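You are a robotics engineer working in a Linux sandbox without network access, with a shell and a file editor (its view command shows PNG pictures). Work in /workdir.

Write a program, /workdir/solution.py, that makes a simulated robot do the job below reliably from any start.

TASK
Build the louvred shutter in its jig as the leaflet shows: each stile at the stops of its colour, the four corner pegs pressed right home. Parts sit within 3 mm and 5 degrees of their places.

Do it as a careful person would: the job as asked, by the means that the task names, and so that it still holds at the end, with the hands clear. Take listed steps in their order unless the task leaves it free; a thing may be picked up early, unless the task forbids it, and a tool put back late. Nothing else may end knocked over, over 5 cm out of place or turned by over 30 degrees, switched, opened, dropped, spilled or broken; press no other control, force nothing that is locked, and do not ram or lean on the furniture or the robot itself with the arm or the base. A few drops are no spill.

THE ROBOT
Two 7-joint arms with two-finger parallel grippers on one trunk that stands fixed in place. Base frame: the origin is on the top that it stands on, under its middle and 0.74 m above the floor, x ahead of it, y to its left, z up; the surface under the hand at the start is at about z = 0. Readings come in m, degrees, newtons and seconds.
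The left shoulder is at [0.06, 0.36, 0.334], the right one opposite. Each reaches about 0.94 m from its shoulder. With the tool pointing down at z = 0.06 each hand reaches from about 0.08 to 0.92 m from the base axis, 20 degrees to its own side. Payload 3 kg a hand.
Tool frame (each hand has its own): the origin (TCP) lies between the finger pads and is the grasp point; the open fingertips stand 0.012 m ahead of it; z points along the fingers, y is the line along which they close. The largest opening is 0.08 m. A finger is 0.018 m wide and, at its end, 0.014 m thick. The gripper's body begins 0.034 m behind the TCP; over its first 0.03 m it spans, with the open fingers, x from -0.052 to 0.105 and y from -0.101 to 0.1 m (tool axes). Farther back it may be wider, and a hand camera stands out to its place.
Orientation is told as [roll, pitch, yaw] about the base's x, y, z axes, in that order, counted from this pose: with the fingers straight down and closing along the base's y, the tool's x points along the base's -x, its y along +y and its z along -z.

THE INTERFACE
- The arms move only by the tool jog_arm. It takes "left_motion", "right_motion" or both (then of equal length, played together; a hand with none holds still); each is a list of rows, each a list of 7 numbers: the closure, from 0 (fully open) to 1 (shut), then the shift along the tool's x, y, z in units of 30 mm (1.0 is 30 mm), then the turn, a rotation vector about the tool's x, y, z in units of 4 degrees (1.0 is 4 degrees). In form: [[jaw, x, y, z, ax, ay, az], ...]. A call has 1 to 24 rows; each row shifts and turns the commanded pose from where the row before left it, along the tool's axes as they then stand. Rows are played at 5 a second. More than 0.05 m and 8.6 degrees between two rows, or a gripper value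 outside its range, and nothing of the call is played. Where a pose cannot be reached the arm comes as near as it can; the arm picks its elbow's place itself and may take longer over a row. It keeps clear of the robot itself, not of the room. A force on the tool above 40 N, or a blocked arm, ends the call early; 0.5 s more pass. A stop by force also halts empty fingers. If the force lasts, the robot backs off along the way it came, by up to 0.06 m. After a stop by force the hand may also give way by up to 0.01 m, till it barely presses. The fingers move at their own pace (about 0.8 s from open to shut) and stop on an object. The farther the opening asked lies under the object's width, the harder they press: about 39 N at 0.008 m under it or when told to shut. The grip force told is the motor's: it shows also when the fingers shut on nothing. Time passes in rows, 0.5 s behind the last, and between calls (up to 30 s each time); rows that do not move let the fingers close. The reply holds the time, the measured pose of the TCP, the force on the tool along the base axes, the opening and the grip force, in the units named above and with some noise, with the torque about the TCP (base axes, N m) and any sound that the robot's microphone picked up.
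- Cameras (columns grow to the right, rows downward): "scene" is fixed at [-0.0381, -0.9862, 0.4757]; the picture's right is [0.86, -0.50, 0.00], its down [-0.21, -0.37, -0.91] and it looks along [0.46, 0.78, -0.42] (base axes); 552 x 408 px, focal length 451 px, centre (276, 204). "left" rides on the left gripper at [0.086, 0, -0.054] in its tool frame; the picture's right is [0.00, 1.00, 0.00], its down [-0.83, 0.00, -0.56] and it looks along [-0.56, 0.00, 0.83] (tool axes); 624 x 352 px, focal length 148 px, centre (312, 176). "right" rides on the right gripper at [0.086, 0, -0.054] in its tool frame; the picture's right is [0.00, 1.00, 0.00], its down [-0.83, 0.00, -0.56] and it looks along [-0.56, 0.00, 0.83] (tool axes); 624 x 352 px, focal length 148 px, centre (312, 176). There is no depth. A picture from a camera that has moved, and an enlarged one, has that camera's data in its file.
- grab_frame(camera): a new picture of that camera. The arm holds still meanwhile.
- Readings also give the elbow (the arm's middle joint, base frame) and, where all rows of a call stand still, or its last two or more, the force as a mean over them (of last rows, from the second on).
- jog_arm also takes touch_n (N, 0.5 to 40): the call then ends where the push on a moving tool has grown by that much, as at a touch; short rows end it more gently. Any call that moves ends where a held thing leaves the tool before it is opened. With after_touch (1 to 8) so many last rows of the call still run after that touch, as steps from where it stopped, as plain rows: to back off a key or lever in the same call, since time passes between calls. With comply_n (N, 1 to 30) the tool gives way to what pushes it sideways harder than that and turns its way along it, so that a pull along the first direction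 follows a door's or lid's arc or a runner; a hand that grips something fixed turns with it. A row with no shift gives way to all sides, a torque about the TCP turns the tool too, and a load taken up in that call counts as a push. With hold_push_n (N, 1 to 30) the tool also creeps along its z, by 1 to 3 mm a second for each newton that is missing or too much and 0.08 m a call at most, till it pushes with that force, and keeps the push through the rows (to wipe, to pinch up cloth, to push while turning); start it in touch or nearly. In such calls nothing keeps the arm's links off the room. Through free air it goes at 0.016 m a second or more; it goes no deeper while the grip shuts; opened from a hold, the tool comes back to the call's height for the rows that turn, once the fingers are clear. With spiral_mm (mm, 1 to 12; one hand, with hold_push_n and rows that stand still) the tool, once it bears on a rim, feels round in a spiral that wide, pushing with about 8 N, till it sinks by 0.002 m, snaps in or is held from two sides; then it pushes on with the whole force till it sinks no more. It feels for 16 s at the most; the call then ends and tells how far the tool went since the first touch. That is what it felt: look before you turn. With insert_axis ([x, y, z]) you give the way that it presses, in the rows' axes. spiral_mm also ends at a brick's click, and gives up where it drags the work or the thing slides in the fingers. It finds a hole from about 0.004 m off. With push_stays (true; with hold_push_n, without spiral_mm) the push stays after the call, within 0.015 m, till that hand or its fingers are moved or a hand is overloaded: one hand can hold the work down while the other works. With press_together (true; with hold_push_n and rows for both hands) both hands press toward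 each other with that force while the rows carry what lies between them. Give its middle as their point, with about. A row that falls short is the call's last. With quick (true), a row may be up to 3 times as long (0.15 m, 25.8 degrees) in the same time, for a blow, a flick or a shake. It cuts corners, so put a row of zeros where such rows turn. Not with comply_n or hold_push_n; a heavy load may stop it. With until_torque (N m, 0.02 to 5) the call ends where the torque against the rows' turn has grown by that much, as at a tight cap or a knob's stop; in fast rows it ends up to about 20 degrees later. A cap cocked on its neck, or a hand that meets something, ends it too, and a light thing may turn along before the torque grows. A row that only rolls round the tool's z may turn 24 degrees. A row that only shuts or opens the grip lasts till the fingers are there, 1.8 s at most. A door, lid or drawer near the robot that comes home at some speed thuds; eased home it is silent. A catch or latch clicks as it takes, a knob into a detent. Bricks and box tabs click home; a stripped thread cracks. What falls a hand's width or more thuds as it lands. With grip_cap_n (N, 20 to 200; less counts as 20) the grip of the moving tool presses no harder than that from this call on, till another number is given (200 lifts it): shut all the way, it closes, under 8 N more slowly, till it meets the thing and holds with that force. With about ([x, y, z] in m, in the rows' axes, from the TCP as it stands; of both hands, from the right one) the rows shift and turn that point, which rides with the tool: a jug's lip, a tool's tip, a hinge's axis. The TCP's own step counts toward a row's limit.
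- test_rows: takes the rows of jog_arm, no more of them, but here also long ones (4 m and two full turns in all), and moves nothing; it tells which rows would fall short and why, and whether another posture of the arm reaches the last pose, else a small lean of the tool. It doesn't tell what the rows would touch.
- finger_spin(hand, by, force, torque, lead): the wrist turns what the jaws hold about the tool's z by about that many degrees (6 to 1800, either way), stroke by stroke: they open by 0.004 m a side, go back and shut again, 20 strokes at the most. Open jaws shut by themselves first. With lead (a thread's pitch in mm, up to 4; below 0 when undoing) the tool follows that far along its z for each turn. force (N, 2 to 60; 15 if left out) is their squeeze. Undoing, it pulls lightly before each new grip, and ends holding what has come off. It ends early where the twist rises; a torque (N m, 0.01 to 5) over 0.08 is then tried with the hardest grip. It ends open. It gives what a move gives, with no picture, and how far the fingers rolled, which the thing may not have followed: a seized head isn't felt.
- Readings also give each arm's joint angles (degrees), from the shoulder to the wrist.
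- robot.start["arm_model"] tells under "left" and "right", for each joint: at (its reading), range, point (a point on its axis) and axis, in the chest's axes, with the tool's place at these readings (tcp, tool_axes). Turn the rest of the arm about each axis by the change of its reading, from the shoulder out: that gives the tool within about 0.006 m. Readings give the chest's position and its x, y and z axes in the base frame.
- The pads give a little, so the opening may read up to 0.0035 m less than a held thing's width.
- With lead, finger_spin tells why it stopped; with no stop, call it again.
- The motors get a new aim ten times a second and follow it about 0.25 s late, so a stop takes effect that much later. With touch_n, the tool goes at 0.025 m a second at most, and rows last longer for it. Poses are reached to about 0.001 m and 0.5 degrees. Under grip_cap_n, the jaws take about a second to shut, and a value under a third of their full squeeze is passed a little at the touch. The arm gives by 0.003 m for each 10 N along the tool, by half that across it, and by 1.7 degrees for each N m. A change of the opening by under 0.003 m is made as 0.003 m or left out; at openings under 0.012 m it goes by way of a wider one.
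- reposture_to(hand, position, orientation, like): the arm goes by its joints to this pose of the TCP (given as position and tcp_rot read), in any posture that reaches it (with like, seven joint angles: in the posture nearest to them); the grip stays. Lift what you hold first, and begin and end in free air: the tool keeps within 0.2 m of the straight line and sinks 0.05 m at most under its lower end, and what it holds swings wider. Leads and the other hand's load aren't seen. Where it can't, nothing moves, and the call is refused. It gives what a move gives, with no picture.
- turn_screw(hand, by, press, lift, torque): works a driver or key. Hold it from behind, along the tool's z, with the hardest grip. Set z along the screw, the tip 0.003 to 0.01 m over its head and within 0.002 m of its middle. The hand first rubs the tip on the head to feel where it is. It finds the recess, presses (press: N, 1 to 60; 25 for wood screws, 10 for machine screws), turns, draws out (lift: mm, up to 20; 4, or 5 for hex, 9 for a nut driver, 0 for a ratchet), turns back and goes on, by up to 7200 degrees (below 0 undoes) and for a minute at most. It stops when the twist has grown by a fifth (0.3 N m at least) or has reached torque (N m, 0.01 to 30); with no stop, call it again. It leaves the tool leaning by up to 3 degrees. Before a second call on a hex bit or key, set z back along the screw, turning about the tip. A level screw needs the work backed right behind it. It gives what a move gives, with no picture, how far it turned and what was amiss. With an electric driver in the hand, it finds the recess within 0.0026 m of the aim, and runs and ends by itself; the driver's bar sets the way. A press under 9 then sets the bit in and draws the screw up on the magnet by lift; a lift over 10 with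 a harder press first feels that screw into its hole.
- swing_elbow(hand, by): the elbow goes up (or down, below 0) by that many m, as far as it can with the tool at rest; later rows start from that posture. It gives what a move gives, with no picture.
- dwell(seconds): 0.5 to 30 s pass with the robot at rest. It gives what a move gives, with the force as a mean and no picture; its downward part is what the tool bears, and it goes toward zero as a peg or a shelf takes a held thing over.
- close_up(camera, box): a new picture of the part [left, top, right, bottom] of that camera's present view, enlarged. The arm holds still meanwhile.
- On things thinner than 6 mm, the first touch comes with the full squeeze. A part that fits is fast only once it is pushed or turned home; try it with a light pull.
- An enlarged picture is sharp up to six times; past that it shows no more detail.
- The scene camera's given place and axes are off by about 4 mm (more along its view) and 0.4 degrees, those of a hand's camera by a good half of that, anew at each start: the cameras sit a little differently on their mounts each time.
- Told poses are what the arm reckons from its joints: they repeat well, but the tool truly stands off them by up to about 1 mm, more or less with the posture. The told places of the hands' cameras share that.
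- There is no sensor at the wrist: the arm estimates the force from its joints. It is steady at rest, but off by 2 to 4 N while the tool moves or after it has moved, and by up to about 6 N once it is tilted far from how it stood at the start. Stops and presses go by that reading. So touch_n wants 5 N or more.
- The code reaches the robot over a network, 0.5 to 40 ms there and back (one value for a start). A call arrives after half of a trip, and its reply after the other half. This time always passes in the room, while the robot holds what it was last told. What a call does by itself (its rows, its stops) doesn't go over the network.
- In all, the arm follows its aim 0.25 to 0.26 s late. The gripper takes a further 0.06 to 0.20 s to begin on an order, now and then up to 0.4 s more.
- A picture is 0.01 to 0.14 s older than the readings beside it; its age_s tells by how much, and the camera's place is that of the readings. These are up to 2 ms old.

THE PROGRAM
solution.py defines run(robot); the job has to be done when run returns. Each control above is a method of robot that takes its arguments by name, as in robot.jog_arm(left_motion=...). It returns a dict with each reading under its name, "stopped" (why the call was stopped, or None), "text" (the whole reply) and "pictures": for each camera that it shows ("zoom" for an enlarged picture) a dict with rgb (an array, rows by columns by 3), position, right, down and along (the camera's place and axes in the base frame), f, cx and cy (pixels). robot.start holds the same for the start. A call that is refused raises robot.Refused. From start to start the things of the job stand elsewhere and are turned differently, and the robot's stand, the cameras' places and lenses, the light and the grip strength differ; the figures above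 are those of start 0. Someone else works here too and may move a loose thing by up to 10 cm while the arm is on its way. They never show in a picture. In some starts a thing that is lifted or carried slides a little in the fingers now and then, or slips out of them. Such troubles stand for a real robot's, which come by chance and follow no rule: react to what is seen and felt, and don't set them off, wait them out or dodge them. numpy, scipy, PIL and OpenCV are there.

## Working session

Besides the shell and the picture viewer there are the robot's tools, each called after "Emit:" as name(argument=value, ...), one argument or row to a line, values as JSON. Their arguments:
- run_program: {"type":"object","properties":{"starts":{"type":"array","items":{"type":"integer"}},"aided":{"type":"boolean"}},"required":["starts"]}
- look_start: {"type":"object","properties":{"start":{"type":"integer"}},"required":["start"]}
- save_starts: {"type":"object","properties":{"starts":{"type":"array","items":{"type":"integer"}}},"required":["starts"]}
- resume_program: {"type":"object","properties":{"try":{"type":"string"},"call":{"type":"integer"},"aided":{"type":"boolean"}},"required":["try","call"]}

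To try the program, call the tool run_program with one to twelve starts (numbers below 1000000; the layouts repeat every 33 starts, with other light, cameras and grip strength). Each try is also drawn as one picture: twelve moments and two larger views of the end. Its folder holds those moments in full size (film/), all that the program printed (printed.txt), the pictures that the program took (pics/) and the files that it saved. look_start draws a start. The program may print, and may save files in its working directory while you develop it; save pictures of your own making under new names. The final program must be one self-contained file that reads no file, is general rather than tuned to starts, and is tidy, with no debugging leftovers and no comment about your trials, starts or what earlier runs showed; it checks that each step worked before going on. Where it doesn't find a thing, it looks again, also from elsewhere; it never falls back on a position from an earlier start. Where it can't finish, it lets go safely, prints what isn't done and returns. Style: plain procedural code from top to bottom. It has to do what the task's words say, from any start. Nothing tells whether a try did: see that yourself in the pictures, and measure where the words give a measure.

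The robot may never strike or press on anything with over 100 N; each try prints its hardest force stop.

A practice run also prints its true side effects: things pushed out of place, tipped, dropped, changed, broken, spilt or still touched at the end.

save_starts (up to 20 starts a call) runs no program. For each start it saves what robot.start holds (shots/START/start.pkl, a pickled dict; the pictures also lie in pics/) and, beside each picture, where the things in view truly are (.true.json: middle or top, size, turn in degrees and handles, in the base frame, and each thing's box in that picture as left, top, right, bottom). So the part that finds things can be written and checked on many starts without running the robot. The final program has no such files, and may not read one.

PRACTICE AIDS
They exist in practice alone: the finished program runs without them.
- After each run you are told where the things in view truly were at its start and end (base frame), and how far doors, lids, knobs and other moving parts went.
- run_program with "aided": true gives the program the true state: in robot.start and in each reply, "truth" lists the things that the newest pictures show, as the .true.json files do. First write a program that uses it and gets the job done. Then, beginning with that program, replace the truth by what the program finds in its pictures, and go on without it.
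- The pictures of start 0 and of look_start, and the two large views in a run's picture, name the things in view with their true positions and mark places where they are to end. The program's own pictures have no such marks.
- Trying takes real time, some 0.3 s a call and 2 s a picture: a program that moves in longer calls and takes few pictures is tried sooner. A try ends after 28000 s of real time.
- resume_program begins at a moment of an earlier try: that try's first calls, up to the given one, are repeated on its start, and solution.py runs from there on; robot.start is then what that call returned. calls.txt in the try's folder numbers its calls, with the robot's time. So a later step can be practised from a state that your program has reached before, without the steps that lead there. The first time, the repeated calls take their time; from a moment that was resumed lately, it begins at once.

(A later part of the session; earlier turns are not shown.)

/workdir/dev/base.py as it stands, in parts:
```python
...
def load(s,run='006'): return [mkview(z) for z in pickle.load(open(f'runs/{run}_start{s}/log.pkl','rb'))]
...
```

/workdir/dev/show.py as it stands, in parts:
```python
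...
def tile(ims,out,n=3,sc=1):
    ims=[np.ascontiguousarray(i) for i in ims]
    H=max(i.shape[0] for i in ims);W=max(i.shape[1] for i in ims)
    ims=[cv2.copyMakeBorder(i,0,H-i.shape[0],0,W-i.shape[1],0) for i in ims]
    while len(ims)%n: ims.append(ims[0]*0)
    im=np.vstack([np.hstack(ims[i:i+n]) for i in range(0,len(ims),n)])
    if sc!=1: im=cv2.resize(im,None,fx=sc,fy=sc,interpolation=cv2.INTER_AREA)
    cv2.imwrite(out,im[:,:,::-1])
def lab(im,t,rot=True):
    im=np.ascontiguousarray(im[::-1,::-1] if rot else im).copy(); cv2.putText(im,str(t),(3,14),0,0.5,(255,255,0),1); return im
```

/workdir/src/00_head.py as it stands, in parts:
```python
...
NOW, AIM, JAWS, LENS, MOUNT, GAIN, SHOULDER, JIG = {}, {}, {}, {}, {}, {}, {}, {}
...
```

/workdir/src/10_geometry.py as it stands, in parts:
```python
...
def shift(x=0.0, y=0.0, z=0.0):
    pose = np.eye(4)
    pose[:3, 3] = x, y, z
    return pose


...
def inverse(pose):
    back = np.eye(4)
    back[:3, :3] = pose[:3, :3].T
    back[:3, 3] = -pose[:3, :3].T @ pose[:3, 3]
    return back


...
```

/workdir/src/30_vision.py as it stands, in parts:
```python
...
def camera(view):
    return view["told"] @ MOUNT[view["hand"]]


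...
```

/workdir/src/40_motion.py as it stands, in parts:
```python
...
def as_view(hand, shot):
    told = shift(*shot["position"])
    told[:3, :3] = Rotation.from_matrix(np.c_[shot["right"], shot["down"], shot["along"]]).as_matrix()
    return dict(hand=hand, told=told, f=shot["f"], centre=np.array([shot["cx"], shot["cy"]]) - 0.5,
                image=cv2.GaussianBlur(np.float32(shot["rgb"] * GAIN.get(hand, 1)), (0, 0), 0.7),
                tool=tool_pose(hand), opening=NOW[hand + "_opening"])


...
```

```bash
cd /workdir && cat src/60_finding.py src/70_job.py dev/hooks.py dev/build.sh dev/sf.py dev/base.py
```

```text
# ---------------------------------------------------------------- finding things

def hull_of(part):
    return apply(part["pose"], MODELS[part["kind"]]["hull"])


def find_jig(robot):
    for target in ((0.37, 0.0), (0.45, 0.15), (0.45, -0.15)):
        if look_from(robot, "left", (*target, 0), 0.42):
            views = [picture(robot, "left")]
            for pose, _ in scan(views, MODELS["jig"], (0.15, 0.6, -0.3, 0.3), range(-45, 46, 2), 0.003, 2):
                pose, backing = fit(views, MODELS["jig"], pose, (0.02, 0.02, 0.005, 0.3, 0.3, 5), (0.01, 0.006, 0.004))
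                if backing > 0.6:
                    return pose
    return None


def find_leaflet(robot, jig):
    for aside in (0.0, 0.15, -0.15):
        if look_from(robot, "left", apply(jig, (0.2, aside, 0.05)), 0.36, pitch=10):
            views = [picture(robot, "left")]
            for pose, score in scan(views, MODELS["leaflet"], (0.3, 0.8, -0.4, 0.4), range(-30, 31, 2), 0.003, 1):
                pose, _ = fit(views, MODELS["leaflet"], pose, ON_TOP, (0.008, 0.004, 0.003), surroundings())
                if score > 0.4:
                    return pose
    return None


def calibrate(robot, hand, guess):
    """Fit the camera's place on its mount, and the jig's pose, to pictures of the jig from all round."""
    model, views, x = MODELS["jig"], [], np.zeros(12)
    spread = np.r_[0.01, 0.01, 0.001, 0.001, 0.001, 0.05, [0.003] * 3, [0.005] * 3]

    def relative(x, view):
        return inverse(view["told"] @ twist(x[6:])) @ guess @ twist(x[:6])

    for distance, yaw, pitch in ((0.33, 0, 38), (0.24, 70, 0), (0.27, 165, 15), (0.24, 90, 38), (0.24, 0, 0)):
        if not look_from(robot, hand, guess[:3, 3], distance, -yaw * SIDE[hand], pitch):
            continue
        views += [picture(robot, hand, apply(guess, corners((-0.135, y), (0.135, 0), STOPS))) for y in (-0.19, 0.19)]
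        for reach in (0.008, 0.004, 0.002, 0.001):
            matches = [match_edges(view, model, guess @ twist(x[:6]), [], reach) for view in views]
            matches = [match for match in matches if match]
            x = adjust(matches, relative, x, spread, reach)
            MOUNT[hand], JIG[hand] = twist(x[6:]), guess @ twist(x[:6])
    return len(views) >= 6 and support(matches, JIG[hand]) > 0.55


def missing(kind):
    return sum(name == kind for name, _ in SEATS) - sum(part["kind"] == kind for part in PARTS)


def spot(robot, hand, kinds, area):
    """Note the parts of these kinds that the hand's camera sees and that aren't known yet."""
    wide = picture(robot, hand, corners(area[::2], area[1::2], 0.02))
    for kind in kinds:
        model, thin = MODELS[kind], kind in ("slat", "peg")
        if not missing(kind):
            continue
        yaws = np.arange(0, model["period"], 1.0 if thin else 2.5)
        level = {"slat": 0.008, "peg": 0.004}.get(kind, 0.0)
        for pose, score in scan([wide], model, area, yaws, 0.0015 if thin else 0.003, 10, level):
            part = dict(kind=kind, pose=pose, seat=None)
            if score < (0.5 if thin else 0.3) or not missing(kind) or taken(part):
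                continue
            views = [picture(robot, hand, hull_of(part))]
            reaches = (0.003, 0.002, 0.001) if thin else (0.008, 0.004, 0.002, 0.001)
            part["pose"], backing = fit(views, model, pose, ON_TOP, reaches, surroundings())
            if backing > 0.55 and in_sight(views[0], hull_of(part), []).mean() > 0.8 and not taken(part):
                PARTS.append(part)


def taken(part):
    """Whether a known thing already fills the part's place."""
    length, _, height = MODELS[part["kind"]]["size"]
    core = [(x * length, 0, height * 0.7) for x in (-0.3, -0.1, 0.1, 0.3)]
    return clearance(apply(part["pose"], core), surroundings()) < 0.001


def survey(robot, stations):
    for hand, x, y in stations:
        kinds = [kind for kind in GRIPS if missing(kind)]
        if kinds and look_from(robot, hand, (x + 0.04, y, 0), 0.4):
            spot(robot, hand, kinds, (x - 0.2, x + 0.2, y - 0.27, y + 0.27))


def find_everything(robot):
    for hand in SIDE:
        SHOULDER[hand] = np.add(NOW["chest position"], robot.start["arm_model"][hand]["point"][0])
        column = block((-0.2, -0.075, 0), (0.075, 0.075, 0.42))
        cut = block((-0.2, -0.2, 0), (0.075, 0.075, 0.42))
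        FIXED.extend(placed([np.vstack([column, placed([cut], turn("z", -45))[0]])], shift(*SHOULDER[hand][:2])))
        move(robot, hand, shift(z=max(0.0, 0.34 - AIM[hand][2, 3])) @ AIM[hand])
    jig = find_jig(robot)
    if jig is None:
        return "the jig wasn't found"
    leaflet = find_leaflet(robot, jig)
    if leaflet is not None:
        FIXED.extend(placed(MODELS["leaflet"]["solids"], leaflet))
    for hand in SIDE:
        if not calibrate(robot, hand, jig):
            return "the jig couldn't be measured"
        if hand == "left":
            FIXED.extend(placed(MODELS["jig"]["solids"], JIG[hand]))
        survey(robot, [station for station in STATIONS[:5] if station[0] == hand])
    survey(robot, STATIONS[5:])
    return None


# ---------------------------------------------------------------- the job

def pictures_of(robot, hand, part):
    """Pictures of the part: of each half by itself, if it is long."""
    hull, points = MODELS[part["kind"]]["hull"], hull_of(part)
    if part["kind"] == "peg":
        return [picture(robot, hand, points, 5)]
    middle = apply(inverse(part["pose"]), tool_pose(hand)[:3, 3])[0].clip(-0.06, 0.06)
    return [picture(robot, hand, points[side * (hull[:, 0] - middle) > 0.015]) for side in (-1, 1)]


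def track(views, part, spread, solids):
    """Fit the part anew, also trying further along its length. Tells whether it was recognised."""
    model, best = MODELS[part["kind"]], (None, 0.0)
    thin = part["kind"] in ("slat", "peg")
    for along in (0, -1, 1, -2, 2):
        guess = part["pose"] @ shift(along * (0.004 if thin else 0.007))
        found = fit(views, model, guess, spread, (0.0025, 0.0015, 0.0007, 0.0005) if thin else (0.005, 0.003, 0.0015, 0.0007), solids)
        best = max(best, found, key=lambda item: item[1])
        if best[1] > 0.7:
            break
    if best[1] > 0.45:
        part["pose"] = best[0]
    return best[1] > 0.45


def holds(hand, part):
    return -0.004 < NOW[hand + "_opening"] - MODELS[part["kind"]]["size"][1] < 0.002


def pick(robot, part, seat):
    choice = choose_grip(part, seat)
    if choice is None:
        return None
    hand, grip, way = choice
    model = MODELS[part["kind"]]
    make_room(robot, hand)
    JAWS[hand] = model["size"][1] + 0.012
    if travel(robot, hand, shift(z=0.035) @ part["pose"] @ grip):
        return None
    spread = (0.005, 0.005, 0.001, 3, 3, 2) if part["kind"] in ("slat", "peg") else (0.01, 0.01, 0.001, 0.2, 0.2, 3)
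    if not track(pictures_of(robot, hand, part), part, spread, surroundings(part)):
        return None
    top = apply(part["pose"], (0, 0, model["size"][2] - 0.004))
    upright = shift(*top) @ turn("z", heading(part["pose"])) @ shift(z=0.004 - model["size"][2])
    settle(robot, hand, shift(z=0.021) @ upright @ grip, 2)
    if move(robot, hand, upright @ grip, 0.005, touch_n=10):
        move(robot, hand, shift(z=0.04) @ AIM[hand], 0.01)
        return None
    set_jaws(robot, hand, 0.0)
    if not holds(hand, part):
        set_jaws(robot, hand, model["size"][1] + 0.012)
        move(robot, hand, shift(z=0.04) @ AIM[hand], 0.01)
        return None
    part["held"] = inverse(tool_pose(hand)) @ upright
    part["held"][1, 3] = 0.0
    move(robot, hand, shift(z=max(0.015, 0.05 - part["pose"][2, 3])) @ AIM[hand], 0.008)
    return hand, way


def sight_load(robot, hand, part):
    """Measure how the part sits in the fingers; gives the pictures, or None."""
    part["pose"] = tool_pose(hand) @ part["held"]
    views = pictures_of(robot, hand, part)
    spread = (0.004, 0.004, 0.005, 5, 5, 0) if part["kind"] == "peg" else (0.01, 0.001, 0.005, 0.5, 5, 0.5)
    if not holds(hand, part) or not track(views, part, spread, surroundings(part)):
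        return None
    part["held"] = inverse(tool_pose(hand)) @ part["pose"]
    return views


def true_seat(hand, kind, seat, views, load):
    seat = JIG[hand] @ seat
    if kind in ("slat", "peg"):
        marks = []
        for host in PARTS:
            if host["seat"] is not None and host["kind"] in {"slat": ("blue stile", "red stile"), "peg": ("cover strip",)}[kind]:
                nominal = JIG[hand] @ SEATS[host["seat"]][1]
                if kind == "peg" and abs(apply(inverse(nominal), seat[:3, 3])[1]) > 0.05:
                    continue
                pose, backing = fit(views, MODELS[host["kind"]], nominal, (0.001, 0.001, 0.0005, 0.1, 0.05, 0.1), (0.0015, 0.001, 0.0005),
                                    surroundings(host))
                spot = apply(inverse(nominal), seat[:3, 3]) * (1, 0, 0) + (0, 0, MODELS[host["kind"]]["size"][2])
                marks.append((apply(nominal, spot), apply(pose if backing > 0.4 else nominal, spot)))
        before, after = np.array(marks).transpose(1, 0, 2)
        spin = np.cross(before[-1] - before[0], after[-1] - after[0]) / 0.194 ** 2
        return nudged(seat, np.r_[(after - before).mean(0), spin])
    outward = (seat[:3, 3] - JIG[hand][:3, 3]) * (1, 1, 0)
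    return shift(*(outward / np.linalg.norm(outward) * {"cover strip": 0.0, "rail": 0.0006}.get(kind, 0.0003))) @ seat


def place(robot, hand, part, seat, way):
    kind, model = part["kind"], MODELS[part["kind"]]
    goal = entry(kind, JIG[hand] @ seat) @ way
    run_in = {"slat": 0.014, "peg": 0.049, "cover strip": 0.016, "rail": 0.041}.get(kind, 0.051)
    if travel(robot, hand, goal @ shift(z=run_in + 0.015) @ inverse(part["held"]), part):
        return False
    for attempt in range(4):
        views = sight_load(robot, hand, part)
        if views is None:
            return False
        goal = entry(kind, true_seat(hand, kind, seat, views, part)) @ way
        settle(robot, hand, goal @ shift(z=run_in) @ inverse(part["held"]))
        depth = {"slat": 0.0, "peg": 0.002}.get(kind, -0.001)
        move(robot, hand, goal @ shift(z=depth) @ inverse(part["held"]), 0.003, touch_n=12)
        short = (inverse(goal) @ tool_pose(hand) @ part["held"])[2, 3]
        if short < {"slat": 0.002, "peg": 0.012}.get(kind, 0.0015):
            break
        move(robot, hand, goal @ shift(z=run_in + 0.005) @ inverse(part["held"]), 0.008)
    else:
        return False
    set_jaws(robot, hand, max(0.013, model["size"][1] + 0.007))
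    move(robot, hand, shift(*(0.04 * goal[:3, 2])) @ AIM[hand], 0.008)
    part["pose"] = JIG[hand] @ seat @ way
    if kind == "peg":
        top = apply(goal, (0, 0, 0.06))
        JAWS[hand] = 0.0
        settle(robot, hand, pointing(top + (0, 0, 0.03), heading(AIM[hand] @ DOWN)))
        move(robot, hand, shift(z=-0.03) @ AIM[hand], 0.002, touch_n=30)
        move(robot, hand, shift(z=0.04) @ AIM[hand], 0.008)
        set_jaws(robot, hand, 0.03)
    track(pictures_of(robot, hand, part), part, (0.003, 0.003, 0.005, 2, 2, 2), surroundings(part))
    return True


def run(robot):
    wake(robot)
    trouble = find_everything(robot)
    if trouble:
        print(trouble)
        return
    for number, (kind, seat) in enumerate(SEATS):
        part = max((part for part in PARTS if part["kind"] == kind and part["seat"] is None), key=lambda p: -abs(p["pose"][1, 3]) + 0.1 * p["pose"][0, 3])
        grasp = pick(robot, part, seat)
        if grasp is None or not place(robot, grasp[0], part, seat, grasp[1]):
            print("failed", kind)
            return
        part["seat"] = number
    for hand in SIDE:
        park(robot, hand)


# ======== dev hooks
import pickle, time, os, traceback
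np.set_printoptions(precision=1, suppress=True, linewidth=200)
_F = open('out.txt', 'w'); _N = [0]; _D = [0]; _VIEWS = {}; _FITS = []
def _six(T): return '[' + ' '.join('%.1f' % v for v in np.r_[T[:3, 3] * 1000, Rotation.from_matrix(T[:3, :3]).as_euler('xyz', degrees=True)]) + ']'
def _d(A, B): return '(' + ' '.join('%.1f' % v for v in difference(A, B) * np.r_[[1000] * 3, [57.3] * 3]) + ')'
def _P(*a): print('%d %.0fs' % (_N[0], NOW.get('time_s', 0)), ' ' * _D[0], *a, file=_F, flush=True)
def _s(a):
    if isinstance(a, np.ndarray) and a.shape == (4, 4): return _six(a @ DOWN if a[2, 2] < -0.3 else a)
    if isinstance(a, dict): return a['kind'] + _six(a['pose']) if 'kind' in a else 'v%s' % a.get('id')
    if isinstance(a, (tuple, list)): return '<' + ','.join(_s(x) for x in a[:6]) + '>'
    if isinstance(a, float): return '%.4f' % a
    return '' if isinstance(a, _R) else str(a)[:110]
class _R:
    def __init__(s, r): s._r = r; s.start = r.start; s.Refused = r.Refused
    def __getattr__(s, n):
        def f(**k):
            _N[0] += 1; r = getattr(s._r, n)(**k)
            for l in r['text'].split('\n'):
                if not l.startswith(('left', 'right', 'chest', 'time_s', 'taken', 'stopped in', 'truth')) and 'times; it has' not in l: _P('TEXT', l[:200])
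            return r
        return f
def _wrap(name):
    f = globals()[name]
    def g(*a, **k):
        _P('>' + name, *[_s(x) for x in a]); _D[0] += 1
        try: r = f(*a, **k)
        finally: _D[0] -= 1
        _P('<' + name, _s(r)); return r
    globals()[name] = g
for _n in 'pick place choose_grip survey find_jig find_leaflet calibrate recover install inspect search press_peg push_slat hand_over'.split():
    if _n in globals(): _wrap(_n)
_play = play
def play(robot, hand, poses, **o):
    r = _play(robot, hand, poses, **o)
    _P('play', hand[0], len(poses), _six(poses[-1] @ DOWN), 'err', _d(poses[-1], tool_pose(hand)), 'F', NOW[hand + '_force'], 'o %.1f' % (NOW[hand + '_opening'] * 1000), o or '', (r or '')[:100], 'q%s' % np.round(NOW[hand + '_joint angles']).astype(int) if len(poses) > 14 and not o else '')
    return r
_travel = travel
def travel(robot, hand, goal, *a, **k):
    r = _travel(robot, hand, goal, *a, **k)
    if r: _P('TRAVELFAIL', r, _s(goal))
    return r
_picture = picture
def picture(robot, hand, *a, **k):
    v = _picture(robot, hand, *a, **k); v['id'] = _N[0]
    _VIEWS[v['id']] = dict(v, image=cv2.imencode('.jpg', v['image'].clip(0, 255).astype(np.uint8), [1, 95])[1], parts=[dict(p) for p in PARTS]); return v
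_fit = fit
def fit(views, model, guess, spread, reaches, solids=(), **k):
    r = _fit(views, model, guess, spread, reaches, solids, **k); name = [n for n in MODELS if MODELS[n] is model][0]
    _P('fit#%d' % len(_FITS), name, [v['id'] for v in views], _six(r[0]), 'd', _d(guess, r[0]), 'sup %.2f' % r[1])
    _FITS.append(([v['id'] for v in views], name, guess, spread, reaches, [np.float32(s) for s in solids], r[0])); return r
_run = run
def run(robot):
    t = time.process_time()
    try: _run(_R(robot))
    except Exception: _P(traceback.format_exc()); raise
    finally:
        for h in JIG: _P('JIG', h, _six(JIG[h]), _six(MOUNT[h]))
        _P('END cpu %.0f' % (time.process_time() - t))
        pickle.dump(dict(views=_VIEWS, fits=_FITS, state={n: globals()[n] for n in 'LENS MOUNT GAIN SHOULDER JIG PARTS FIXED'.split()}), open('log.pkl', 'wb'))
cd /workdir; cat src/*.py > solution.py; [ "$1" = final ] || cat dev/hooks.py $@ >> solution.py; python3 -c "compile(open('solution.py').read(),'s','exec')"
# sf.py RUN f12 v30 ... : draw fits / views
exec(open('dev/base.py').read())
L=loadrun(sys.argv[1]);ims=[]
for a in sys.argv[2:]:
    if a[0]=='v': ims.append(lab(draw(getview(L,int(a[1:])),[]),a));continue
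    ids,name,guess,spread,reaches,solids,T=L['fits'][int(a[1:])]
    for i in ids:
        v=getview(L,i);m=MODELS[name]
        if 'outline' in m: m=m['outline'](apply(inverse(T),camera(v)[:3,3]))
        ims.append(lab(draw(v,[(m,T)],solids),f'{a} v{i}'))
tile(ims,'v/a.png',min(3,len(ims)) if len(ims)!=4 else 2,1 if len(ims)<=4 else 0.8)
import os;os.environ['OPENBLAS_NUM_THREADS']='1'
import cv2,numpy as np,pickle,time,json
from scipy.spatial.transform import Rotation
np.set_printoptions(precision=2,suppress=True,linewidth=170)
exec(open('dev/show.py').read())
import glob
for _f in sorted(glob.glob('src/*.py')): exec(compile(open(_f).read(),_f,'exec'))
MOUNT.update(left=np.eye(4),right=np.eye(4))
def six(T): return np.r_[T[:3,3]*1000,Rotation.from_matrix(T[:3,:3]).as_euler('xyz',degrees=True)]
def mkview(z):
    T=np.eye(4);T[:3,:3]=Rotation.from_matrix(np.c_[z['right'],z['down'],z['along']]).as_matrix();T[:3,3]=z['position']
    tool=np.eye(4);tool[:3,3],tool[:3,:3]=z['tool']
    return dict(told=T,hand=z['hand'],f=z['f'],centre=np.array([z['cx'],z['cy']])-0.5,image=cv2.GaussianBlur(z['rgb'].astype(np.float32),(0,0),0.7),tool=tool,opening=z['opening'],tag=z['tag'])
def draw(view,items,solids=(),k=1):
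    im=cv2.resize(view['image'].clip(0,255).astype(np.uint8),None,fx=k,fy=k,interpolation=cv2.INTER_CUBIC)
    for model,pose in items:
        P=apply(pose,model['points']);s=in_sight(view,P,placed(model['solids'],pose)+list(solids))
        for u,v in (project(view,P[s])+0.5)*k-0.5: cv2.circle(im,(int(u*16),int(v*16)),14,(0,255,255),-1,cv2.LINE_AA,4)
    return im
def load(s,run='006'): return [mkview(z) for z in pickle.load(open(f'runs/{run}_start{s}/log.pkl','rb'))]
def loadrun(d):
    L=pickle.load(open(glob.glob(f'runs/{d}/log.pkl')[0],'rb'))
    for n,v in L['state'].items():
        g=globals()[n]; g.clear(); (g.update if isinstance(g,dict) else g.extend)(v)
    return L
def getview(L,i): v=dict(L['views'][i]);v['image']=np.float32(cv2.imdecode(v['image'],1));return v
```

```bash
cd /workdir && grep -v "TEXT" runs/008_start0/out.txt | cut -c1-250 | sed -n '1,200p' | grep -n -i -E "stopp|short|FAIL|>|<" | head -60; grep -n TEXT runs/008_start0/out.txt | head -8
```

```text
3:4 3s  >find_jig 
7:7 7s  <find_jig [335.9 31.1 1.9 0.2 0.0 0.3]
8:7 7s  >find_leaflet  [335.9 31.1 1.9 0.2 0.0 0.3]
11:9 10s  <find_leaflet [537.3 18.8 0.0 0.0 -0.0 0.3]
12:9 10s  >calibrate  left [335.9 31.1 1.9 0.2 0.0 0.3]
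18:24 31s  <calibrate True
19:24 31s  >survey  <<left,0.3200,0.4000>,<left,0.4600,0.4200>>
51:57 44s  <survey None
52:57 44s  >calibrate  right [335.9 31.1 1.9 0.2 0.0 0.3]
59:73 70s  <calibrate True
60:73 70s  >survey  <<right,0.3000,-0.3800>,<right,0.5500,-0.3800>,<right,0.4200,-0.1000>>
74:88 82s   play r 11 [628.4 -380.2 306.8 0.0 34.0 0.0] err (-21.6 -1.5 1.1 0.2 0.3 -0.2) F [-2.9, 1.8, 0.1] o 79.9  stopped in row 10 (right hand): the arm was blocked (hand on something outside); the commanded pose  
75:88 82s   TRAVELFAIL stopped in row 10 (right hand): the arm was blocked (hand on something outside); the commanded pose is now the measured one [628.4 -380.2 306.8 0.0 34.0 0.0]
78:91 85s  <survey None
79:91 85s  >survey  <<left,0.3000,0.5500>,<right,0.3600,-0.5300>,<right,0.6400,-0.4500>,<left,0.6000,0.4800>,<left,0.3600,0.2500>,<right,0.3000,-0.2500>>
89:102 96s   TRAVELFAIL no free way [718.4 -450.2 306.8 0.0 34.0 0.0]
91:104 101s   play l 11 [678.0 480.4 307.6 0.0 34.0 0.0] err (-45.7 13.2 3.6 0.3 -3.5 0.1) F [2.1, -2.4, -3.0] o 79.9  stopped in row 9 (left hand): the force on the tool passed its limit at 90 N (the readings are from  
92:104 101s   TRAVELFAIL stopped in row 9 (left hand): the force on the tool passed its limit at 90 N (the readings are from after the stop); the commanded pose is now the measured one [678.0 480.4 307.6 0.0 34.0 0.0]
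102:116 118s  <survey None
103:116 118s  >pick  blue stile[318.2 262.6 -0.2 -0.0 -0.0 0.2] [97.0 0.0 12.0 0.0 0.0 -90.0]
104:116 118s   >choose_grip blue stile[318.2 262.6 -0.2 -0.0 -0.0 0.2] [97.0 0.0 12.0 0.0 0.0 -90.0]
105:116 118s   <choose_grip <left,[14.5 0.0 31.8 0.0 12.0 0.0],[0.0 0.0 0.0 0.0 0.0 0.0]>
113:124 131s  <pick <left,[0.0 0.0 0.0 0.0 0.0 0.0]>
114:124 131s  >place  left blue stile[318.6 262.3 -0.0 -0.0 -0.0 0.1] [97.0 0.0 12.0 0.0 0.0 -90.0] [0.0 0.0 0.0 0.0 0.0 0.0]
126:138 152s  <place True
127:138 152s  >pick  red stile[340.2 339.7 -0.1 0.0 -0.0 2.2] [-97.0 0.0 12.0 0.0 0.0 -90.0]
128:138 152s   >choose_grip red stile[340.2 339.7 -0.1 0.0 -0.0 2.2] [-97.0 0.0 12.0 0.0 0.0 -90.0]
129:138 152s   <choose_grip <left,[14.5 0.0 31.4 0.0 6.0 0.0],[0.0 0.0 0.0 0.0 0.0 0.0]>
138:147 168s  <pick <left,[0.0 0.0 0.0 0.0 0.0 0.0]>
139:147 168s  >place  left red stile[340.6 339.5 -0.1 0.1 0.0 2.2] [-97.0 0.0 12.0 0.0 0.0 -90.0] [0.0 0.0 0.0 0.0 0.0 0.0]
151:161 190s  <place True
152:161 190s  >pick  rail[251.1 -559.9 -0.2 -0.0 0.0 3.8] [0.0 150.0 12.0 0.0 0.0 0.0]
153:161 190s   >choose_grip rail[251.1 -559.9 -0.2 -0.0 0.0 3.8] [0.0 150.0 12.0 0.0 0.0 0.0]
154:161 190s   <choose_grip <right,[0.0 0.0 41.2 0.0 18.0 0.0],[0.0 0.0 0.0 0.0 0.0 180.0]>
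163:170 207s  <pick <right,[0.0 0.0 0.0 0.0 0.0 180.0]>
164:170 207s  >place  right rail[251.6 -559.5 -0.3 -0.0 -0.1 3.8] [0.0 150.0 12.0 0.0 0.0 0.0] [0.0 0.0 0.0 0.0 0.0 180.0]
169:178 228s   play r 19 [334.9 181.6 52.7 -0.1 18.0 -180.0] err (0.0 -0.5 8.9 0.1 0.0 -0.2) F [4.0, -1.3, -2.5] o 40.1 {'touch_n': 12} stopped in row 15 (right hand): the force on the tool changed by as much as was asked; the commanded 
177:187 237s   play r 18 [334.7 181.4 52.6 -0.1 19.3 180.0] err (0.4 -0.7 34.9 0.1 -0.4 -0.1) F [2.4, 0.7, -2.3] o 40.1 {'touch_n': 12} stopped in row 6 (right hand): the force on the tool changed by as much as was asked; the commanded  
185:196 248s   play r 19 [334.6 181.3 52.8 -0.0 18.2 179.9] err (0.8 -0.2 7.2 0.1 0.3 0.0) F [4.1, -1.1, -2.6] o 40.1 {'touch_n': 12} stopped in row 16 (right hand): the force on the tool changed by as much as was asked; the commanded 
193:205 260s   play r 18 [334.7 181.2 53.0 0.0 18.9 179.9] err (0.6 0.1 6.7 0.2 0.5 -0.1) F [5.3, -2.2, -1.9] o 40.1 {'touch_n': 12} stopped in row 16 (right hand): the force on the tool changed by as much as was asked; the commanded 
195:206 262s  <place False
74:88 76s   TEXT the right wrist leant on something, up to 44 N
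75:88 76s   TEXT hardest press of base, trunk or arm so far: 43 N
76:88 76s   TEXT stops so far: 1
79:89 82s   TEXT hardest press of base, trunk or arm so far: 43 N
80:89 82s   TEXT stops so far: 1
85:92 85s   TEXT hardest press of base, trunk or arm so far: 43 N
86:92 85s   TEXT stops so far: 1
88:93 89s   TEXT hardest press of base, trunk or arm so far: 43 N
```

```bash
cd /workdir && grep -v "TEXT" runs/008_start0/out.txt | cut -c1-220 | sed -n '1,102p'; ls runs/008_start0 runs/008_start0/film; cat runs/008_start0/printed.txt
```

```text
3 1s  play l 3 [556.9 58.0 340.0 0.0 0.0 0.0] err (-0.2 0.0 0.1 0.0 0.0 0.0) F [-0.7, -1.7, -1.5] o 79.9   
4 3s  play r 6 [456.5 -492.5 340.0 -0.1 0.0 -0.1] err (-0.1 0.0 -0.5 0.0 0.0 0.0) F [-1.4, 0.7, -0.7] o 79.9   
4 3s  >find_jig 
5 5s   play r 6 [420.0 -520.0 320.0 0.0 15.0 0.0] err (0.2 -0.2 -0.4 0.1 0.1 -0.0) F [-1.3, 1.6, 1.9] o 79.9   
6 7s   play l 9 [407.9 0.4 327.6 0.0 34.0 0.0] err (0.1 0.2 -0.1 -0.0 0.1 0.2) F [1.9, -0.6, -2.2] o 79.9   
7 7s   fit#0 jig [7] [335.9 31.1 1.9 0.2 0.0 0.3] d (-1.5 -1.7 1.9 0.2 0.0 1.3) sup 0.85
7 7s  <find_jig [335.9 31.1 1.9 0.2 0.0 0.3]
7 7s  >find_leaflet  [335.9 31.1 1.9 0.2 0.0 0.3]
8 10s   play l 8 [462.0 32.5 312.0 0.0 10.0 0.0] err (-0.3 -0.1 -0.2 -0.2 -0.1 0.0) F [1.4, -0.9, -1.5] o 79.9   
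9 10s   fit#1 leaflet [9] [537.3 18.8 0.0 0.0 -0.0 0.3] d (0.3 -1.2 0.0 0.0 -0.0 0.3) sup 0.91
9 10s  <find_leaflet [537.3 18.8 0.0 0.0 -0.0 0.3]
9 10s  >calibrate  left [335.9 31.1 1.9 0.2 0.0 0.3]
10 13s   play l 8 [390.8 31.6 236.3 0.0 38.0 0.0] err (-0.3 0.0 0.1 -0.2 -0.3 -0.1) F [1.4, -0.9, -1.6] o 79.9   
13 17s   play l 15 [319.1 78.6 146.0 0.0 0.0 -70.0] err (-0.2 0.7 -0.3 0.0 0.0 0.0) F [0.3, -0.2, -1.0] o 79.9   q[ 33  -7  16 160   4  27 -25]
16 21s   play l 17 [356.6 36.2 182.5 0.0 15.0 -165.0] err (-0.2 -0.1 -0.3 0.1 0.1 -0.2) F [1.3, 1.6, -1.7] o 79.9   q[ 35  -5  15 152 -25  29 -94]
19 26s   play l 15 [336.4 -17.9 146.5 0.0 38.0 -90.0] err (-0.1 0.4 0.5 -0.1 -0.2 -0.0) F [1.1, -2.0, -2.8] o 79.9   q[ 42  22  19 118 -24  78 -14]
22 31s   play l 17 [285.5 31.6 146.0 0.0 0.0 0.0] err (-0.4 0.1 0.8 -0.2 0.0 0.0) F [1.0, -1.8, 1.3] o 79.9   q[ 36  -5  20 157   4  28  53]
24 31s  <calibrate True
24 31s  >survey  <<left,0.3200,0.4000>,<left,0.4600,0.4200>>
25 36s   play l 16 [398.0 400.4 307.6 0.0 34.0 0.0] err (0.1 0.3 0.3 0.2 0.0 0.3) F [-0.6, -2.3, -2.4] o 79.9   q[ 12 -13 -17 134  -5  92  -1]
27 36s   fit#2 blue stile [27] [318.2 262.6 -0.2 -0.0 -0.0 0.2] d (0.2 0.6 -0.2 -0.0 -0.0 0.2) sup 0.91
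28 36s   fit#3 red stile [28] [340.2 339.7 -0.1 0.0 -0.0 2.2] d (1.1 1.4 -0.1 0.0 -0.0 -0.3) sup 0.71
29 36s   fit#4 rail [29] [355.9 493.6 -0.1 0.0 0.0 4.6] d (-3.5 1.2 -0.1 0.0 0.0 -0.4) sup 0.31
30 36s   fit#5 rail [30] [327.3 415.3 -0.0 0.0 -0.0 175.8] d (-3.8 -0.1 -0.0 -0.0 0.0 0.8) sup 0.26
31 36s   fit#6 cover strip [31] [372.2 414.7 -0.1 0.0 -0.0 176.9] d (-1.1 -0.4 -0.1 -0.0 0.0 -0.6) sup 1.00
32 36s   fit#7 cover strip [32] [402.7 502.5 0.0 0.0 0.0 4.4] d (-0.9 0.3 0.0 0.0 0.0 -0.6) sup 0.68
33 36s   fit#8 slat [33] [322.5 503.6 8.0 -0.0 0.0 4.5] d (-5.9 1.9 0.0 -0.0 -0.0 -0.5) sup 0.18
34 36s   fit#9 slat [34] [331.0 475.9 8.0 0.0 -0.0 3.7] d (0.6 -0.2 -0.0 0.0 -0.0 -0.3) sup 0.38
35 36s   fit#10 slat [35] [300.7 431.7 8.0 0.0 -0.0 176.8] d (-0.8 1.1 0.0 -0.0 0.0 -0.2) sup 0.17
36 36s   fit#11 slat [36] [299.1 403.7 8.0 0.0 0.0 176.9] d (-1.0 -1.4 -0.0 -0.0 -0.0 -0.1) sup 0.27
37 36s   fit#12 slat [37] [327.2 490.9 8.0 -0.0 -0.0 175.0] d (-1.4 1.4 0.0 0.0 0.0 0.0) sup 0.06
38 36s   fit#13 slat [38] [426.2 482.6 8.0 0.0 -0.0 4.5] d (-4.3 -2.0 -0.0 0.0 0.0 0.5) sup 0.30
39 36s   fit#14 slat [39] [425.0 396.8 8.0 -0.0 0.0 176.9] d (-5.4 -1.5 -0.0 0.0 -0.0 -0.1) sup 0.25
40 36s   fit#15 slat [40] [428.1 511.8 8.0 -0.0 -0.0 4.4] d (-2.1 1.6 -0.0 -0.0 -0.0 0.4) sup 0.07
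41 36s   fit#16 slat [41] [432.4 424.6 8.0 0.0 -0.0 176.8] d (2.1 0.7 -0.0 -0.0 0.0 -0.2) sup 0.07
42 36s   fit#17 slat [42] [298.7 418.9 8.0 -0.0 0.0 6.9] d (-0.5 0.2 0.0 -0.0 0.0 -0.1) sup 0.04
43 44s   play l 8 [538.0 420.4 307.6 0.0 34.0 0.0] err (-0.1 -0.0 0.3 0.2 0.0 0.3) F [-0.2, -0.5, -2.2] o 79.9   
45 44s   fit#18 rail [45] [424.5 416.8 0.0 0.0 -0.0 176.7] d (2.2 1.7 0.0 -0.0 0.0 -0.8) sup 0.20
46 44s   fit#19 rail [46] [452.7 502.2 -0.1 -0.0 0.0 4.4] d (0.4 3.0 -0.1 -0.0 0.0 -0.6) sup 0.24
47 44s   fit#20 rail [47] [316.5 490.6 -0.0 -0.0 0.0 -177.5] d (1.9 -1.3 -0.0 0.0 -0.0 5.0) sup 0.11
48 44s   fit#21 slat [48] [479.4 487.5 8.0 -0.0 0.0 4.5] d (-0.8 -2.1 0.0 -0.0 0.0 -0.5) sup 0.16
49 44s   fit#22 slat [49] [451.2 397.2 8.0 -0.0 0.0 176.9] d (0.5 -1.8 -0.0 0.0 -0.0 -0.1) sup 0.20
50 44s   fit#23 slat [50] [483.3 517.1 8.0 -0.0 -0.0 4.4] d (3.7 2.3 0.0 -0.0 -0.0 0.4) sup 0.33
51 44s   fit#24 slat [51] [452.8 425.5 8.0 0.0 -0.0 176.8] d (0.7 1.0 -0.0 -0.0 0.0 -0.2) sup 0.20
52 44s   fit#25 slat [52] [338.6 505.8 8.0 -0.0 0.0 4.6] d (-9.5 1.7 0.0 -0.0 0.0 0.6) sup 0.04
53 44s   fit#26 slat [53] [348.9 478.1 8.0 -0.0 -0.0 3.7] d (1.0 -1.1 -0.0 -0.0 -0.0 0.7) sup 0.20
54 44s   fit#27 slat [54] [483.9 505.4 8.0 0.0 0.0 175.7] d (2.2 1.6 0.0 -0.0 0.0 0.7) sup 0.06
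55 44s   fit#28 slat [55] [345.6 431.4 8.0 -0.0 0.0 176.9] d (-3.2 1.5 -0.0 0.0 -0.0 -0.1) sup 0.25
56 44s   fit#29 slat [56] [454.1 411.1 8.0 -0.0 0.0 167.3] d (1.3 -1.9 -0.0 0.0 -0.0 0.3) sup 0.04
57 44s   fit#30 slat [57] [349.8 402.8 8.0 -0.0 0.0 176.6] d (1.3 -2.2 -0.0 0.0 -0.0 0.6) sup 0.17
57 44s  <survey None
57 44s  >calibrate  right [335.9 31.1 1.9 0.2 0.0 0.3]
58 49s   play l 9 [420.0 520.0 320.0 0.0 15.0 0.0] err (0.1 0.3 0.4 0.1 -0.1 -0.0) F [1.2, -2.0, -2.5] o 79.9   
59 53s   play r 21 [391.0 31.1 235.4 0.0 38.0 0.0] err (0.1 -0.5 -0.0 0.0 0.0 0.0) F [-3.3, 1.8, 0.7] o 79.9   q[ 14  19  30 111  16  81  38]
62 57s   play r 15 [318.8 -15.6 145.4 0.0 0.0 70.0] err (0.0 -0.0 -0.3 0.1 -0.1 -0.1) F [0.9, 1.2, 0.0] o 79.9   q[ 17   1  36 151  -1  29 -16]
65 62s   play r 17 [356.0 25.7 181.7 0.0 15.0 165.0] err (0.3 -0.3 0.4 -0.1 -0.2 -0.1) F [-0.4, -0.6, -1.4] o 79.9   q[ 17   3  37 142 -29  34 -86]
68 66s   play r 15 [335.8 80.3 145.6 -0.0 38.0 90.0] err (-0.5 -0.4 0.3 -0.1 0.1 -0.2) F [0.4, 2.0, -0.8] o 79.9   q[ 36  34  31 104 -30  86  -9]
71 70s   play r 17 [286.2 31.3 145.4 0.0 0.0 0.0] err (-0.1 -0.3 0.6 0.0 -0.1 0.0) F [0.1, 1.0, -0.4] o 79.9   q[ 30   4  30 147  -4  30  63]
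73 70s  <calibrate True
73 70s  >survey  <<right,0.3000,-0.3800>,<right,0.5500,-0.3800>,<right,0.4200,-0.1000>>
74 76s   play r 18 [378.4 -380.2 306.8 0.0 34.0 0.0] err (-0.6 -0.8 -0.5 0.2 0.1 -0.2) F [-2.7, 2.5, -0.5] o 79.9   q[  1 -16  -3 138  -2  92  -2]
76 76s   fit#31 rail [76] [251.1 -559.9 -0.2 -0.0 0.0 3.8] d (-0.6 0.4 -0.2 -0.0 0.0 -1.2) sup 0.99
77 76s   fit#32 slat [77] [290.1 -348.9 8.1 0.0 0.0 0.0] d (-0.4 1.1 0.1 0.0 0.0 0.0) sup 0.65
78 76s   fit#33 slat [78] [290.2 -213.1 8.7 -0.0 0.0 -0.1] d (-0.3 0.4 0.7 -0.0 0.0 -0.1) sup 0.92
79 76s   fit#34 slat [79] [290.2 -417.0 8.0 0.0 -0.0 -0.0] d (-0.3 0.5 0.0 0.0 -0.0 -0.0) sup 0.65
80 76s   fit#35 slat [80] [290.2 -247.1 8.5 -0.0 0.0 0.0] d (-0.3 0.9 0.5 -0.0 0.0 0.0) sup 0.88
81 76s   fit#36 slat [81] [290.3 -314.9 8.2 -0.0 0.0 0.0] d (-0.2 0.6 0.2 -0.0 0.0 0.0) sup 0.71
82 76s   fit#37 slat [82] [289.8 -383.1 8.0 -0.0 0.0 -0.0] d (-0.7 1.4 0.0 -0.0 0.0 -0.0) sup 0.55
83 76s   fit#38 slat [83] [290.3 -281.0 8.4 -0.0 0.0 0.1] d (-0.2 1.5 0.4 -0.0 0.0 0.1) sup 0.72
84 76s   fit#39 peg [84] [309.3 -484.8 4.0 -0.0 -0.0 -0.0] d (-0.7 -1.3 -0.0 -0.0 -0.0 -0.0) sup 0.50
85 76s   fit#40 peg [85] [393.2 -484.7 4.0 -0.0 0.0 0.0] d (0.7 -1.2 -0.0 -0.0 0.0 0.0) sup 0.50
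86 76s   fit#41 peg [86] [267.5 -484.6 3.9 0.0 0.0 0.0] d (-0.5 -1.1 -0.1 0.0 0.0 0.0) sup 0.62
87 76s   fit#42 peg [87] [351.3 -484.9 4.0 -0.0 0.0 -0.0] d (0.8 -1.4 -0.0 -0.0 0.0 -0.0) sup 0.50
88 82s   play r 11 [628.4 -380.2 306.8 0.0 34.0 0.0] err (-21.6 -1.5 1.1 0.2 0.3 -0.2) F [-2.9, 1.8, 0.1] o 79.9  stopped in row 10 (right hand): the arm was blocked (hand on something outside); the commanded pose  
88 82s   TRAVELFAIL stopped in row 10 (right hand): the arm was blocked (hand on something outside); the commanded pose is now the measured one [628.4 -380.2 306.8 0.0 34.0 0.0]
89 85s   play r 12 [498.4 -100.2 306.8 0.0 34.0 0.0] err (-0.4 0.3 0.0 -0.2 -0.2 -0.2) F [-3.2, 0.5, 0.0] o 79.9   
91 85s   fit#43 rail [91] [539.1 -367.1 -0.4 0.0 -0.0 140.8] d (2.7 -0.2 -0.4 -0.0 0.0 0.8) sup 0.28
91 85s  <survey None
91 85s  >survey  <<left,0.3000,0.5500>,<right,0.3600,-0.5300>,<right,0.6400,-0.4500>,<left,0.6000,0.4800>,<left,0.3600,0.2500>,<right,0.3000,-0.2500>>
92 89s   play r 17 [420.0 -520.0 320.0 0.0 15.0 0.0] err (-0.6 0.2 -0.6 0.0 0.2 0.0) F [-0.2, 1.6, 0.3] o 79.9   q[ -7 -18 -14 137  -9  75 -16]
93 91s   play l 7 [378.0 550.4 307.6 0.0 34.0 0.0] err (-0.2 0.4 0.4 0.0 0.0 0.0) F [0.3, -1.4, -2.7] o 79.9   
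95 91s   fit#44 rail [95] [326.0 427.4 -0.0 -0.0 0.0 175.7] d (-3.3 -1.0 -0.0 0.0 -0.0 0.7) sup 0.23
96 91s   fit#45 rail [96] [354.6 502.0 -0.1 -0.0 0.0 4.4] d (-2.8 -3.4 -0.1 -0.0 0.0 -0.6) sup 0.36
97 94s   play l 7 [420.0 520.0 320.0 0.0 15.0 0.0] err (-0.3 0.8 0.4 0.3 0.0 0.0) F [1.9, -0.9, -2.5] o 79.9   
98 96s   play r 7 [438.4 -530.2 306.8 0.0 34.0 0.0] err (-0.2 0.1 -0.5 0.0 0.1 -0.1) F [-2.6, 0.5, -0.6] o 79.9   
100 96s   fit#46 peg [100] [309.6 -484.8 4.0 -0.0 0.0 0.0] d (-0.4 0.2 -0.0 -0.0 0.0 0.0) sup 0.62
101 96s   fit#47 peg [101] [351.3 -484.6 4.0 0.0 -0.0 -0.0] d (-0.7 0.4 -0.0 0.0 -0.0 -0.0) sup 0.62
102 96s   fit#48 peg [102] [393.3 -484.5 4.0 -0.0 0.0 0.0] d (-0.7 0.5 -0.0 -0.0 0.0 0.0) sup 0.50
102 96s   TRAVELFAIL no free way [718.4 -450.2 306.8 0.0 34.0 0.0]
103 98s   play r 7 [420.0 -520.0 320.0 0.0 15.0 0.0] err (-0.3 -0.3 -0.7 0.2 -0.1 -0.1) F [-0.5, 0.5, -0.8] o 79.9   
104 101s   play l 11 [678.0 480.4 307.6 0.0 34.0 0.0] err (-45.7 13.2 3.6 0.3 -3.5 0.1) F [2.1, -2.4, -3.0] o 79.9  stopped in row 9 (left hand): the force on the tool passed its limit at 90 N (the readings are from  
104 101s   TRAVELFAIL stopped in row 9 (left hand): the force on the tool passed its limit at 90 N (the readings are from after the stop); the commanded pose is now the measured one [678.0 480.4 307.6 0.0 34.0 0.0]
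105 104s   play l 13 [438.0 250.4 307.6 0.0 34.0 0.0] err (0.6 0.8 -0.6 0.1 0.1 0.1) F [-0.8, -0.7, -2.8] o 79.9   
107 104s   fit#49 rail [107] [359.3 480.2 -0.3 -0.0 -0.0 4.4] d (-3.8 -0.5 -0.3 -0.0 -0.0 -0.6) sup 0.19
108 104s   fit#50 rail [108] [330.6 405.1 -0.0 0.0 -0.0 175.8] d (-4.5 1.0 -0.0 -0.0 0.0 0.8) sup 0.24
109 104s   fit#51 rail [109] [460.1 393.1 -0.1 0.0 -0.0 171.8] d (-0.0 -0.8 -0.1 -0.0 0.0 -0.7) sup 0.09
110 107s   play l 11 [420.0 520.0 320.0 0.0 15.0 0.0] err (1.0 0.6 -1.3 0.1 0.1 -0.2) F [0.3, -1.4, -1.7] o 79.9   
111 110s   play r 12 [378.4 -250.2 306.8 0.0 34.0 0.0] err (-0.8 -0.1 -0.4 0.1 -0.3 0.0) F [-2.5, 0.5, 0.0] o 79.9   
113 110s   fit#52 peg [113] [392.0 -478.1 3.9 -0.0 -0.0 -0.0] d (-0.5 1.4 -0.1 -0.0 -0.0 -0.0) sup 0.25
114 114s   play r 12 [420.0 -520.0 320.0 0.0 15.0 0.0] err (-0.5 -0.1 -1.0 0.2 -0.2 0.1) F [-1.7, 1.7, 0.3] o 79.9   
115 118s   play l 18 [298.0 50.4 307.6 0.0 34.0 0.0] err (0.2 1.3 -0.5 -0.1 -0.1 -0.2) F [1.6, -0.7, -2.1] o 79.9   q[ 33 -10   8 133  23  85  33]
116 118s  <survey None
runs/008_start0:
calls.txt
film
film.png
log.pkl
out.txt
pics
printed.txt
solution.py

runs/008_start0/film:
00_0s.png
01_21s.png
02_36s.png
03_57s.png
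04_82s.png
05_96s.png
06_118s.png
07_137s.png
08_168s.png
09_198s.png
10_228s.png
11_263s.png
failed rail
```

View /workdir/start0/pics/000_scene.png

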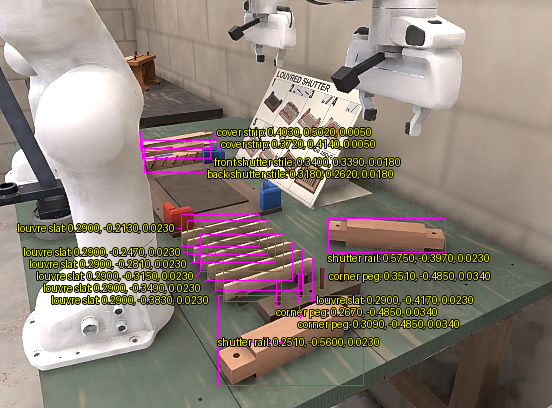

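```bash
cd /workdir && cat dev/tile.py dev/show.py; python3 - <<'E'
import cv2,numpy as np
a=[cv2.imread(f'runs/008_start0/film/{n}.png') for n in ('04_82s','10_228s')]
print(a[0].shape)
cv2.imwrite('v/a.png',np.hstack(a))
E
cat shots/0/*.true.json 2>/dev/null| head -c 1500; ls shots/0 shots/0/pics; cat dev/kin.py
```

```text
import sys,cv2,numpy as np
# usage: tile.py out ncol scale rot files...
out,n,sc,rot=sys.argv[1],int(sys.argv[2]),float(sys.argv[3]),int(sys.argv[4])
ims=[]
for f in sys.argv[5:]:
    im=cv2.imread(f)
    if rot: im=im[::-1,::-1].copy()
    im=cv2.resize(im,None,fx=sc,fy=sc,interpolation=cv2.INTER_CUBIC if sc>1 else cv2.INTER_AREA)
    cv2.putText(im,f.split('/')[-1][:-4],(3,14),0,0.5,(0,255,255),1)
    ims.append(im)
H=max(i.shape[0] for i in ims);W=max(i.shape[1] for i in ims)
ims=[cv2.copyMakeBorder(i,0,H-i.shape[0],0,W-i.shape[1],0) for i in ims]
while len(ims)%n: ims.append(ims[0]*0)
cv2.imwrite(out,np.vstack([np.hstack(ims[i:i+n]) for i in range(0,len(ims),n)]))
import sys,pickle,cv2,numpy as np
def tile(ims,out,n=3,sc=1):
    ims=[np.ascontiguousarray(i) for i in ims]
    H=max(i.shape[0] for i in ims);W=max(i.shape[1] for i in ims)
    ims=[cv2.copyMakeBorder(i,0,H-i.shape[0],0,W-i.shape[1],0) for i in ims]
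    while len(ims)%n: ims.append(ims[0]*0)
    im=np.vstack([np.hstack(ims[i:i+n]) for i in range(0,len(ims),n)])
    if sc!=1: im=cv2.resize(im,None,fx=sc,fy=sc,interpolation=cv2.INTER_AREA)
    cv2.imwrite(out,im[:,:,::-1])
def lab(im,t,rot=True):
    im=np.ascontiguousarray(im[::-1,::-1] if rot else im).copy(); cv2.putText(im,str(t),(3,14),0,0.5,(255,255,0),1); return im
(400, 640, 3)
shots/0:
pics
start.pkl

shots/0/pics:
000_left.json
000_left.png
000_left.true.json
000_right.json
000_right.png
000_right.true.json
000_scene.json
000_scene.png
000_scene.true.json
exec(open('dev/base.py').read())
from scipy.optimize import least_squares
AM=pickle.load(open('shots/0/start.pkl','rb'))['arm_model']
def fk(h,q):
    m=AM[h];T=np.eye(4);pts=[]
    for a,p,d in zip(m['axis'],m['point'],np.radians(np.array(q)-m['at'])):
        pts.append(apply(T,p));T=T@shift(*p)@twist(np.r_[0,0,0,np.array(a)*d])@shift(*(-np.array(p)))
    E=np.eye(4);E[:3,:3]=np.array(m['tool_axes']).T;E[:3,3]=m['tcp']
    return shift(0,0,.334)@T@E,np.array(pts)+[0,0,.334]
DOWN=np.diag([-1.,1,-1,1])
if __name__=='__main__':
  for pitch in (0,12):
    print('pitch',pitch)
    for z in (0.02,0.04,0.07,0.10,0.13):
        o=[]
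        for r in (0.21,0.23,0.25,0.27,0.29):
            G=shift(0.06+r,-0.36,z)@turn('y',pitch)@DOWN
            f=lambda q:np.r_[difference(fk('right',q)[0],G)*1000,(fk('right',q)[1][3][1]+.36)*2]
            s=least_squares(f,[-20,-10,5,170,30,25,0],bounds=([-164,-99,-164,6,-164,-33,-209],[164,99,164,171.5,164,179,119]),max_nfev=60)
            e=fk('right',s.x)[1][3]
            o.append('r%.2f ey%4.0f q5%4.0f q6%3.0f'%(r,(e[1]+.36)*1000,s.x[4],s.x[5]))
        print(z,' | '.join(o))
```

View /workdir/v/a.png

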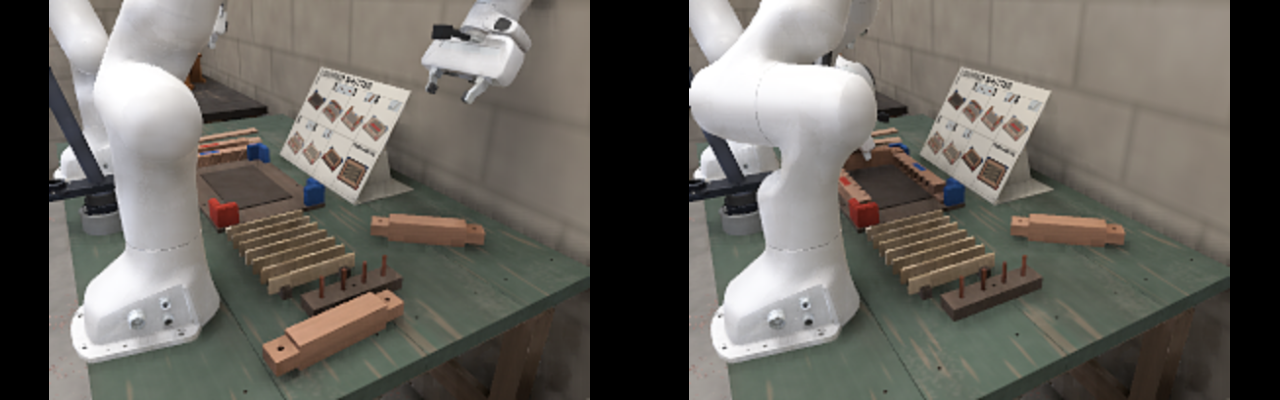

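```bash
cd /workdir && cat > dev/wall.py <<'E'
exec(open('dev/base.py').read())
ims=[]
for s in range(33):
    st=pickle.load(open(f'shots/{s}/start.pkl','rb'));NOW.update(st)
    row=[]
    v=as_view('right',st['pictures']['right'])
    lens = np.array([[v["f"], 0, v["centre"][0]], [0, v["f"], v["centre"][1]], [0, 0, 1]])
    cell=0.004;plane=shift(0.5,-0.8,0)
    M=lens@(inverse(camera(v))@plane)[:3,[0,1,3]]*(cell,cell,1)
    im=cv2.warpPerspective(v['image'],M,(150,220),flags=cv2.INTER_LINEAR|cv2.WARP_INVERSE_MAP).clip(0,255).astype(np.uint8)
    for x in (0.8,0.85,0.9): im[::6,int((x-0.5)/cell)]=(255,255,0)
    ims.append(lab(im,s,False))
tile(ims,'v/a.png',11)
E
python3 dev/wall.py
```

```text
(no output)
```

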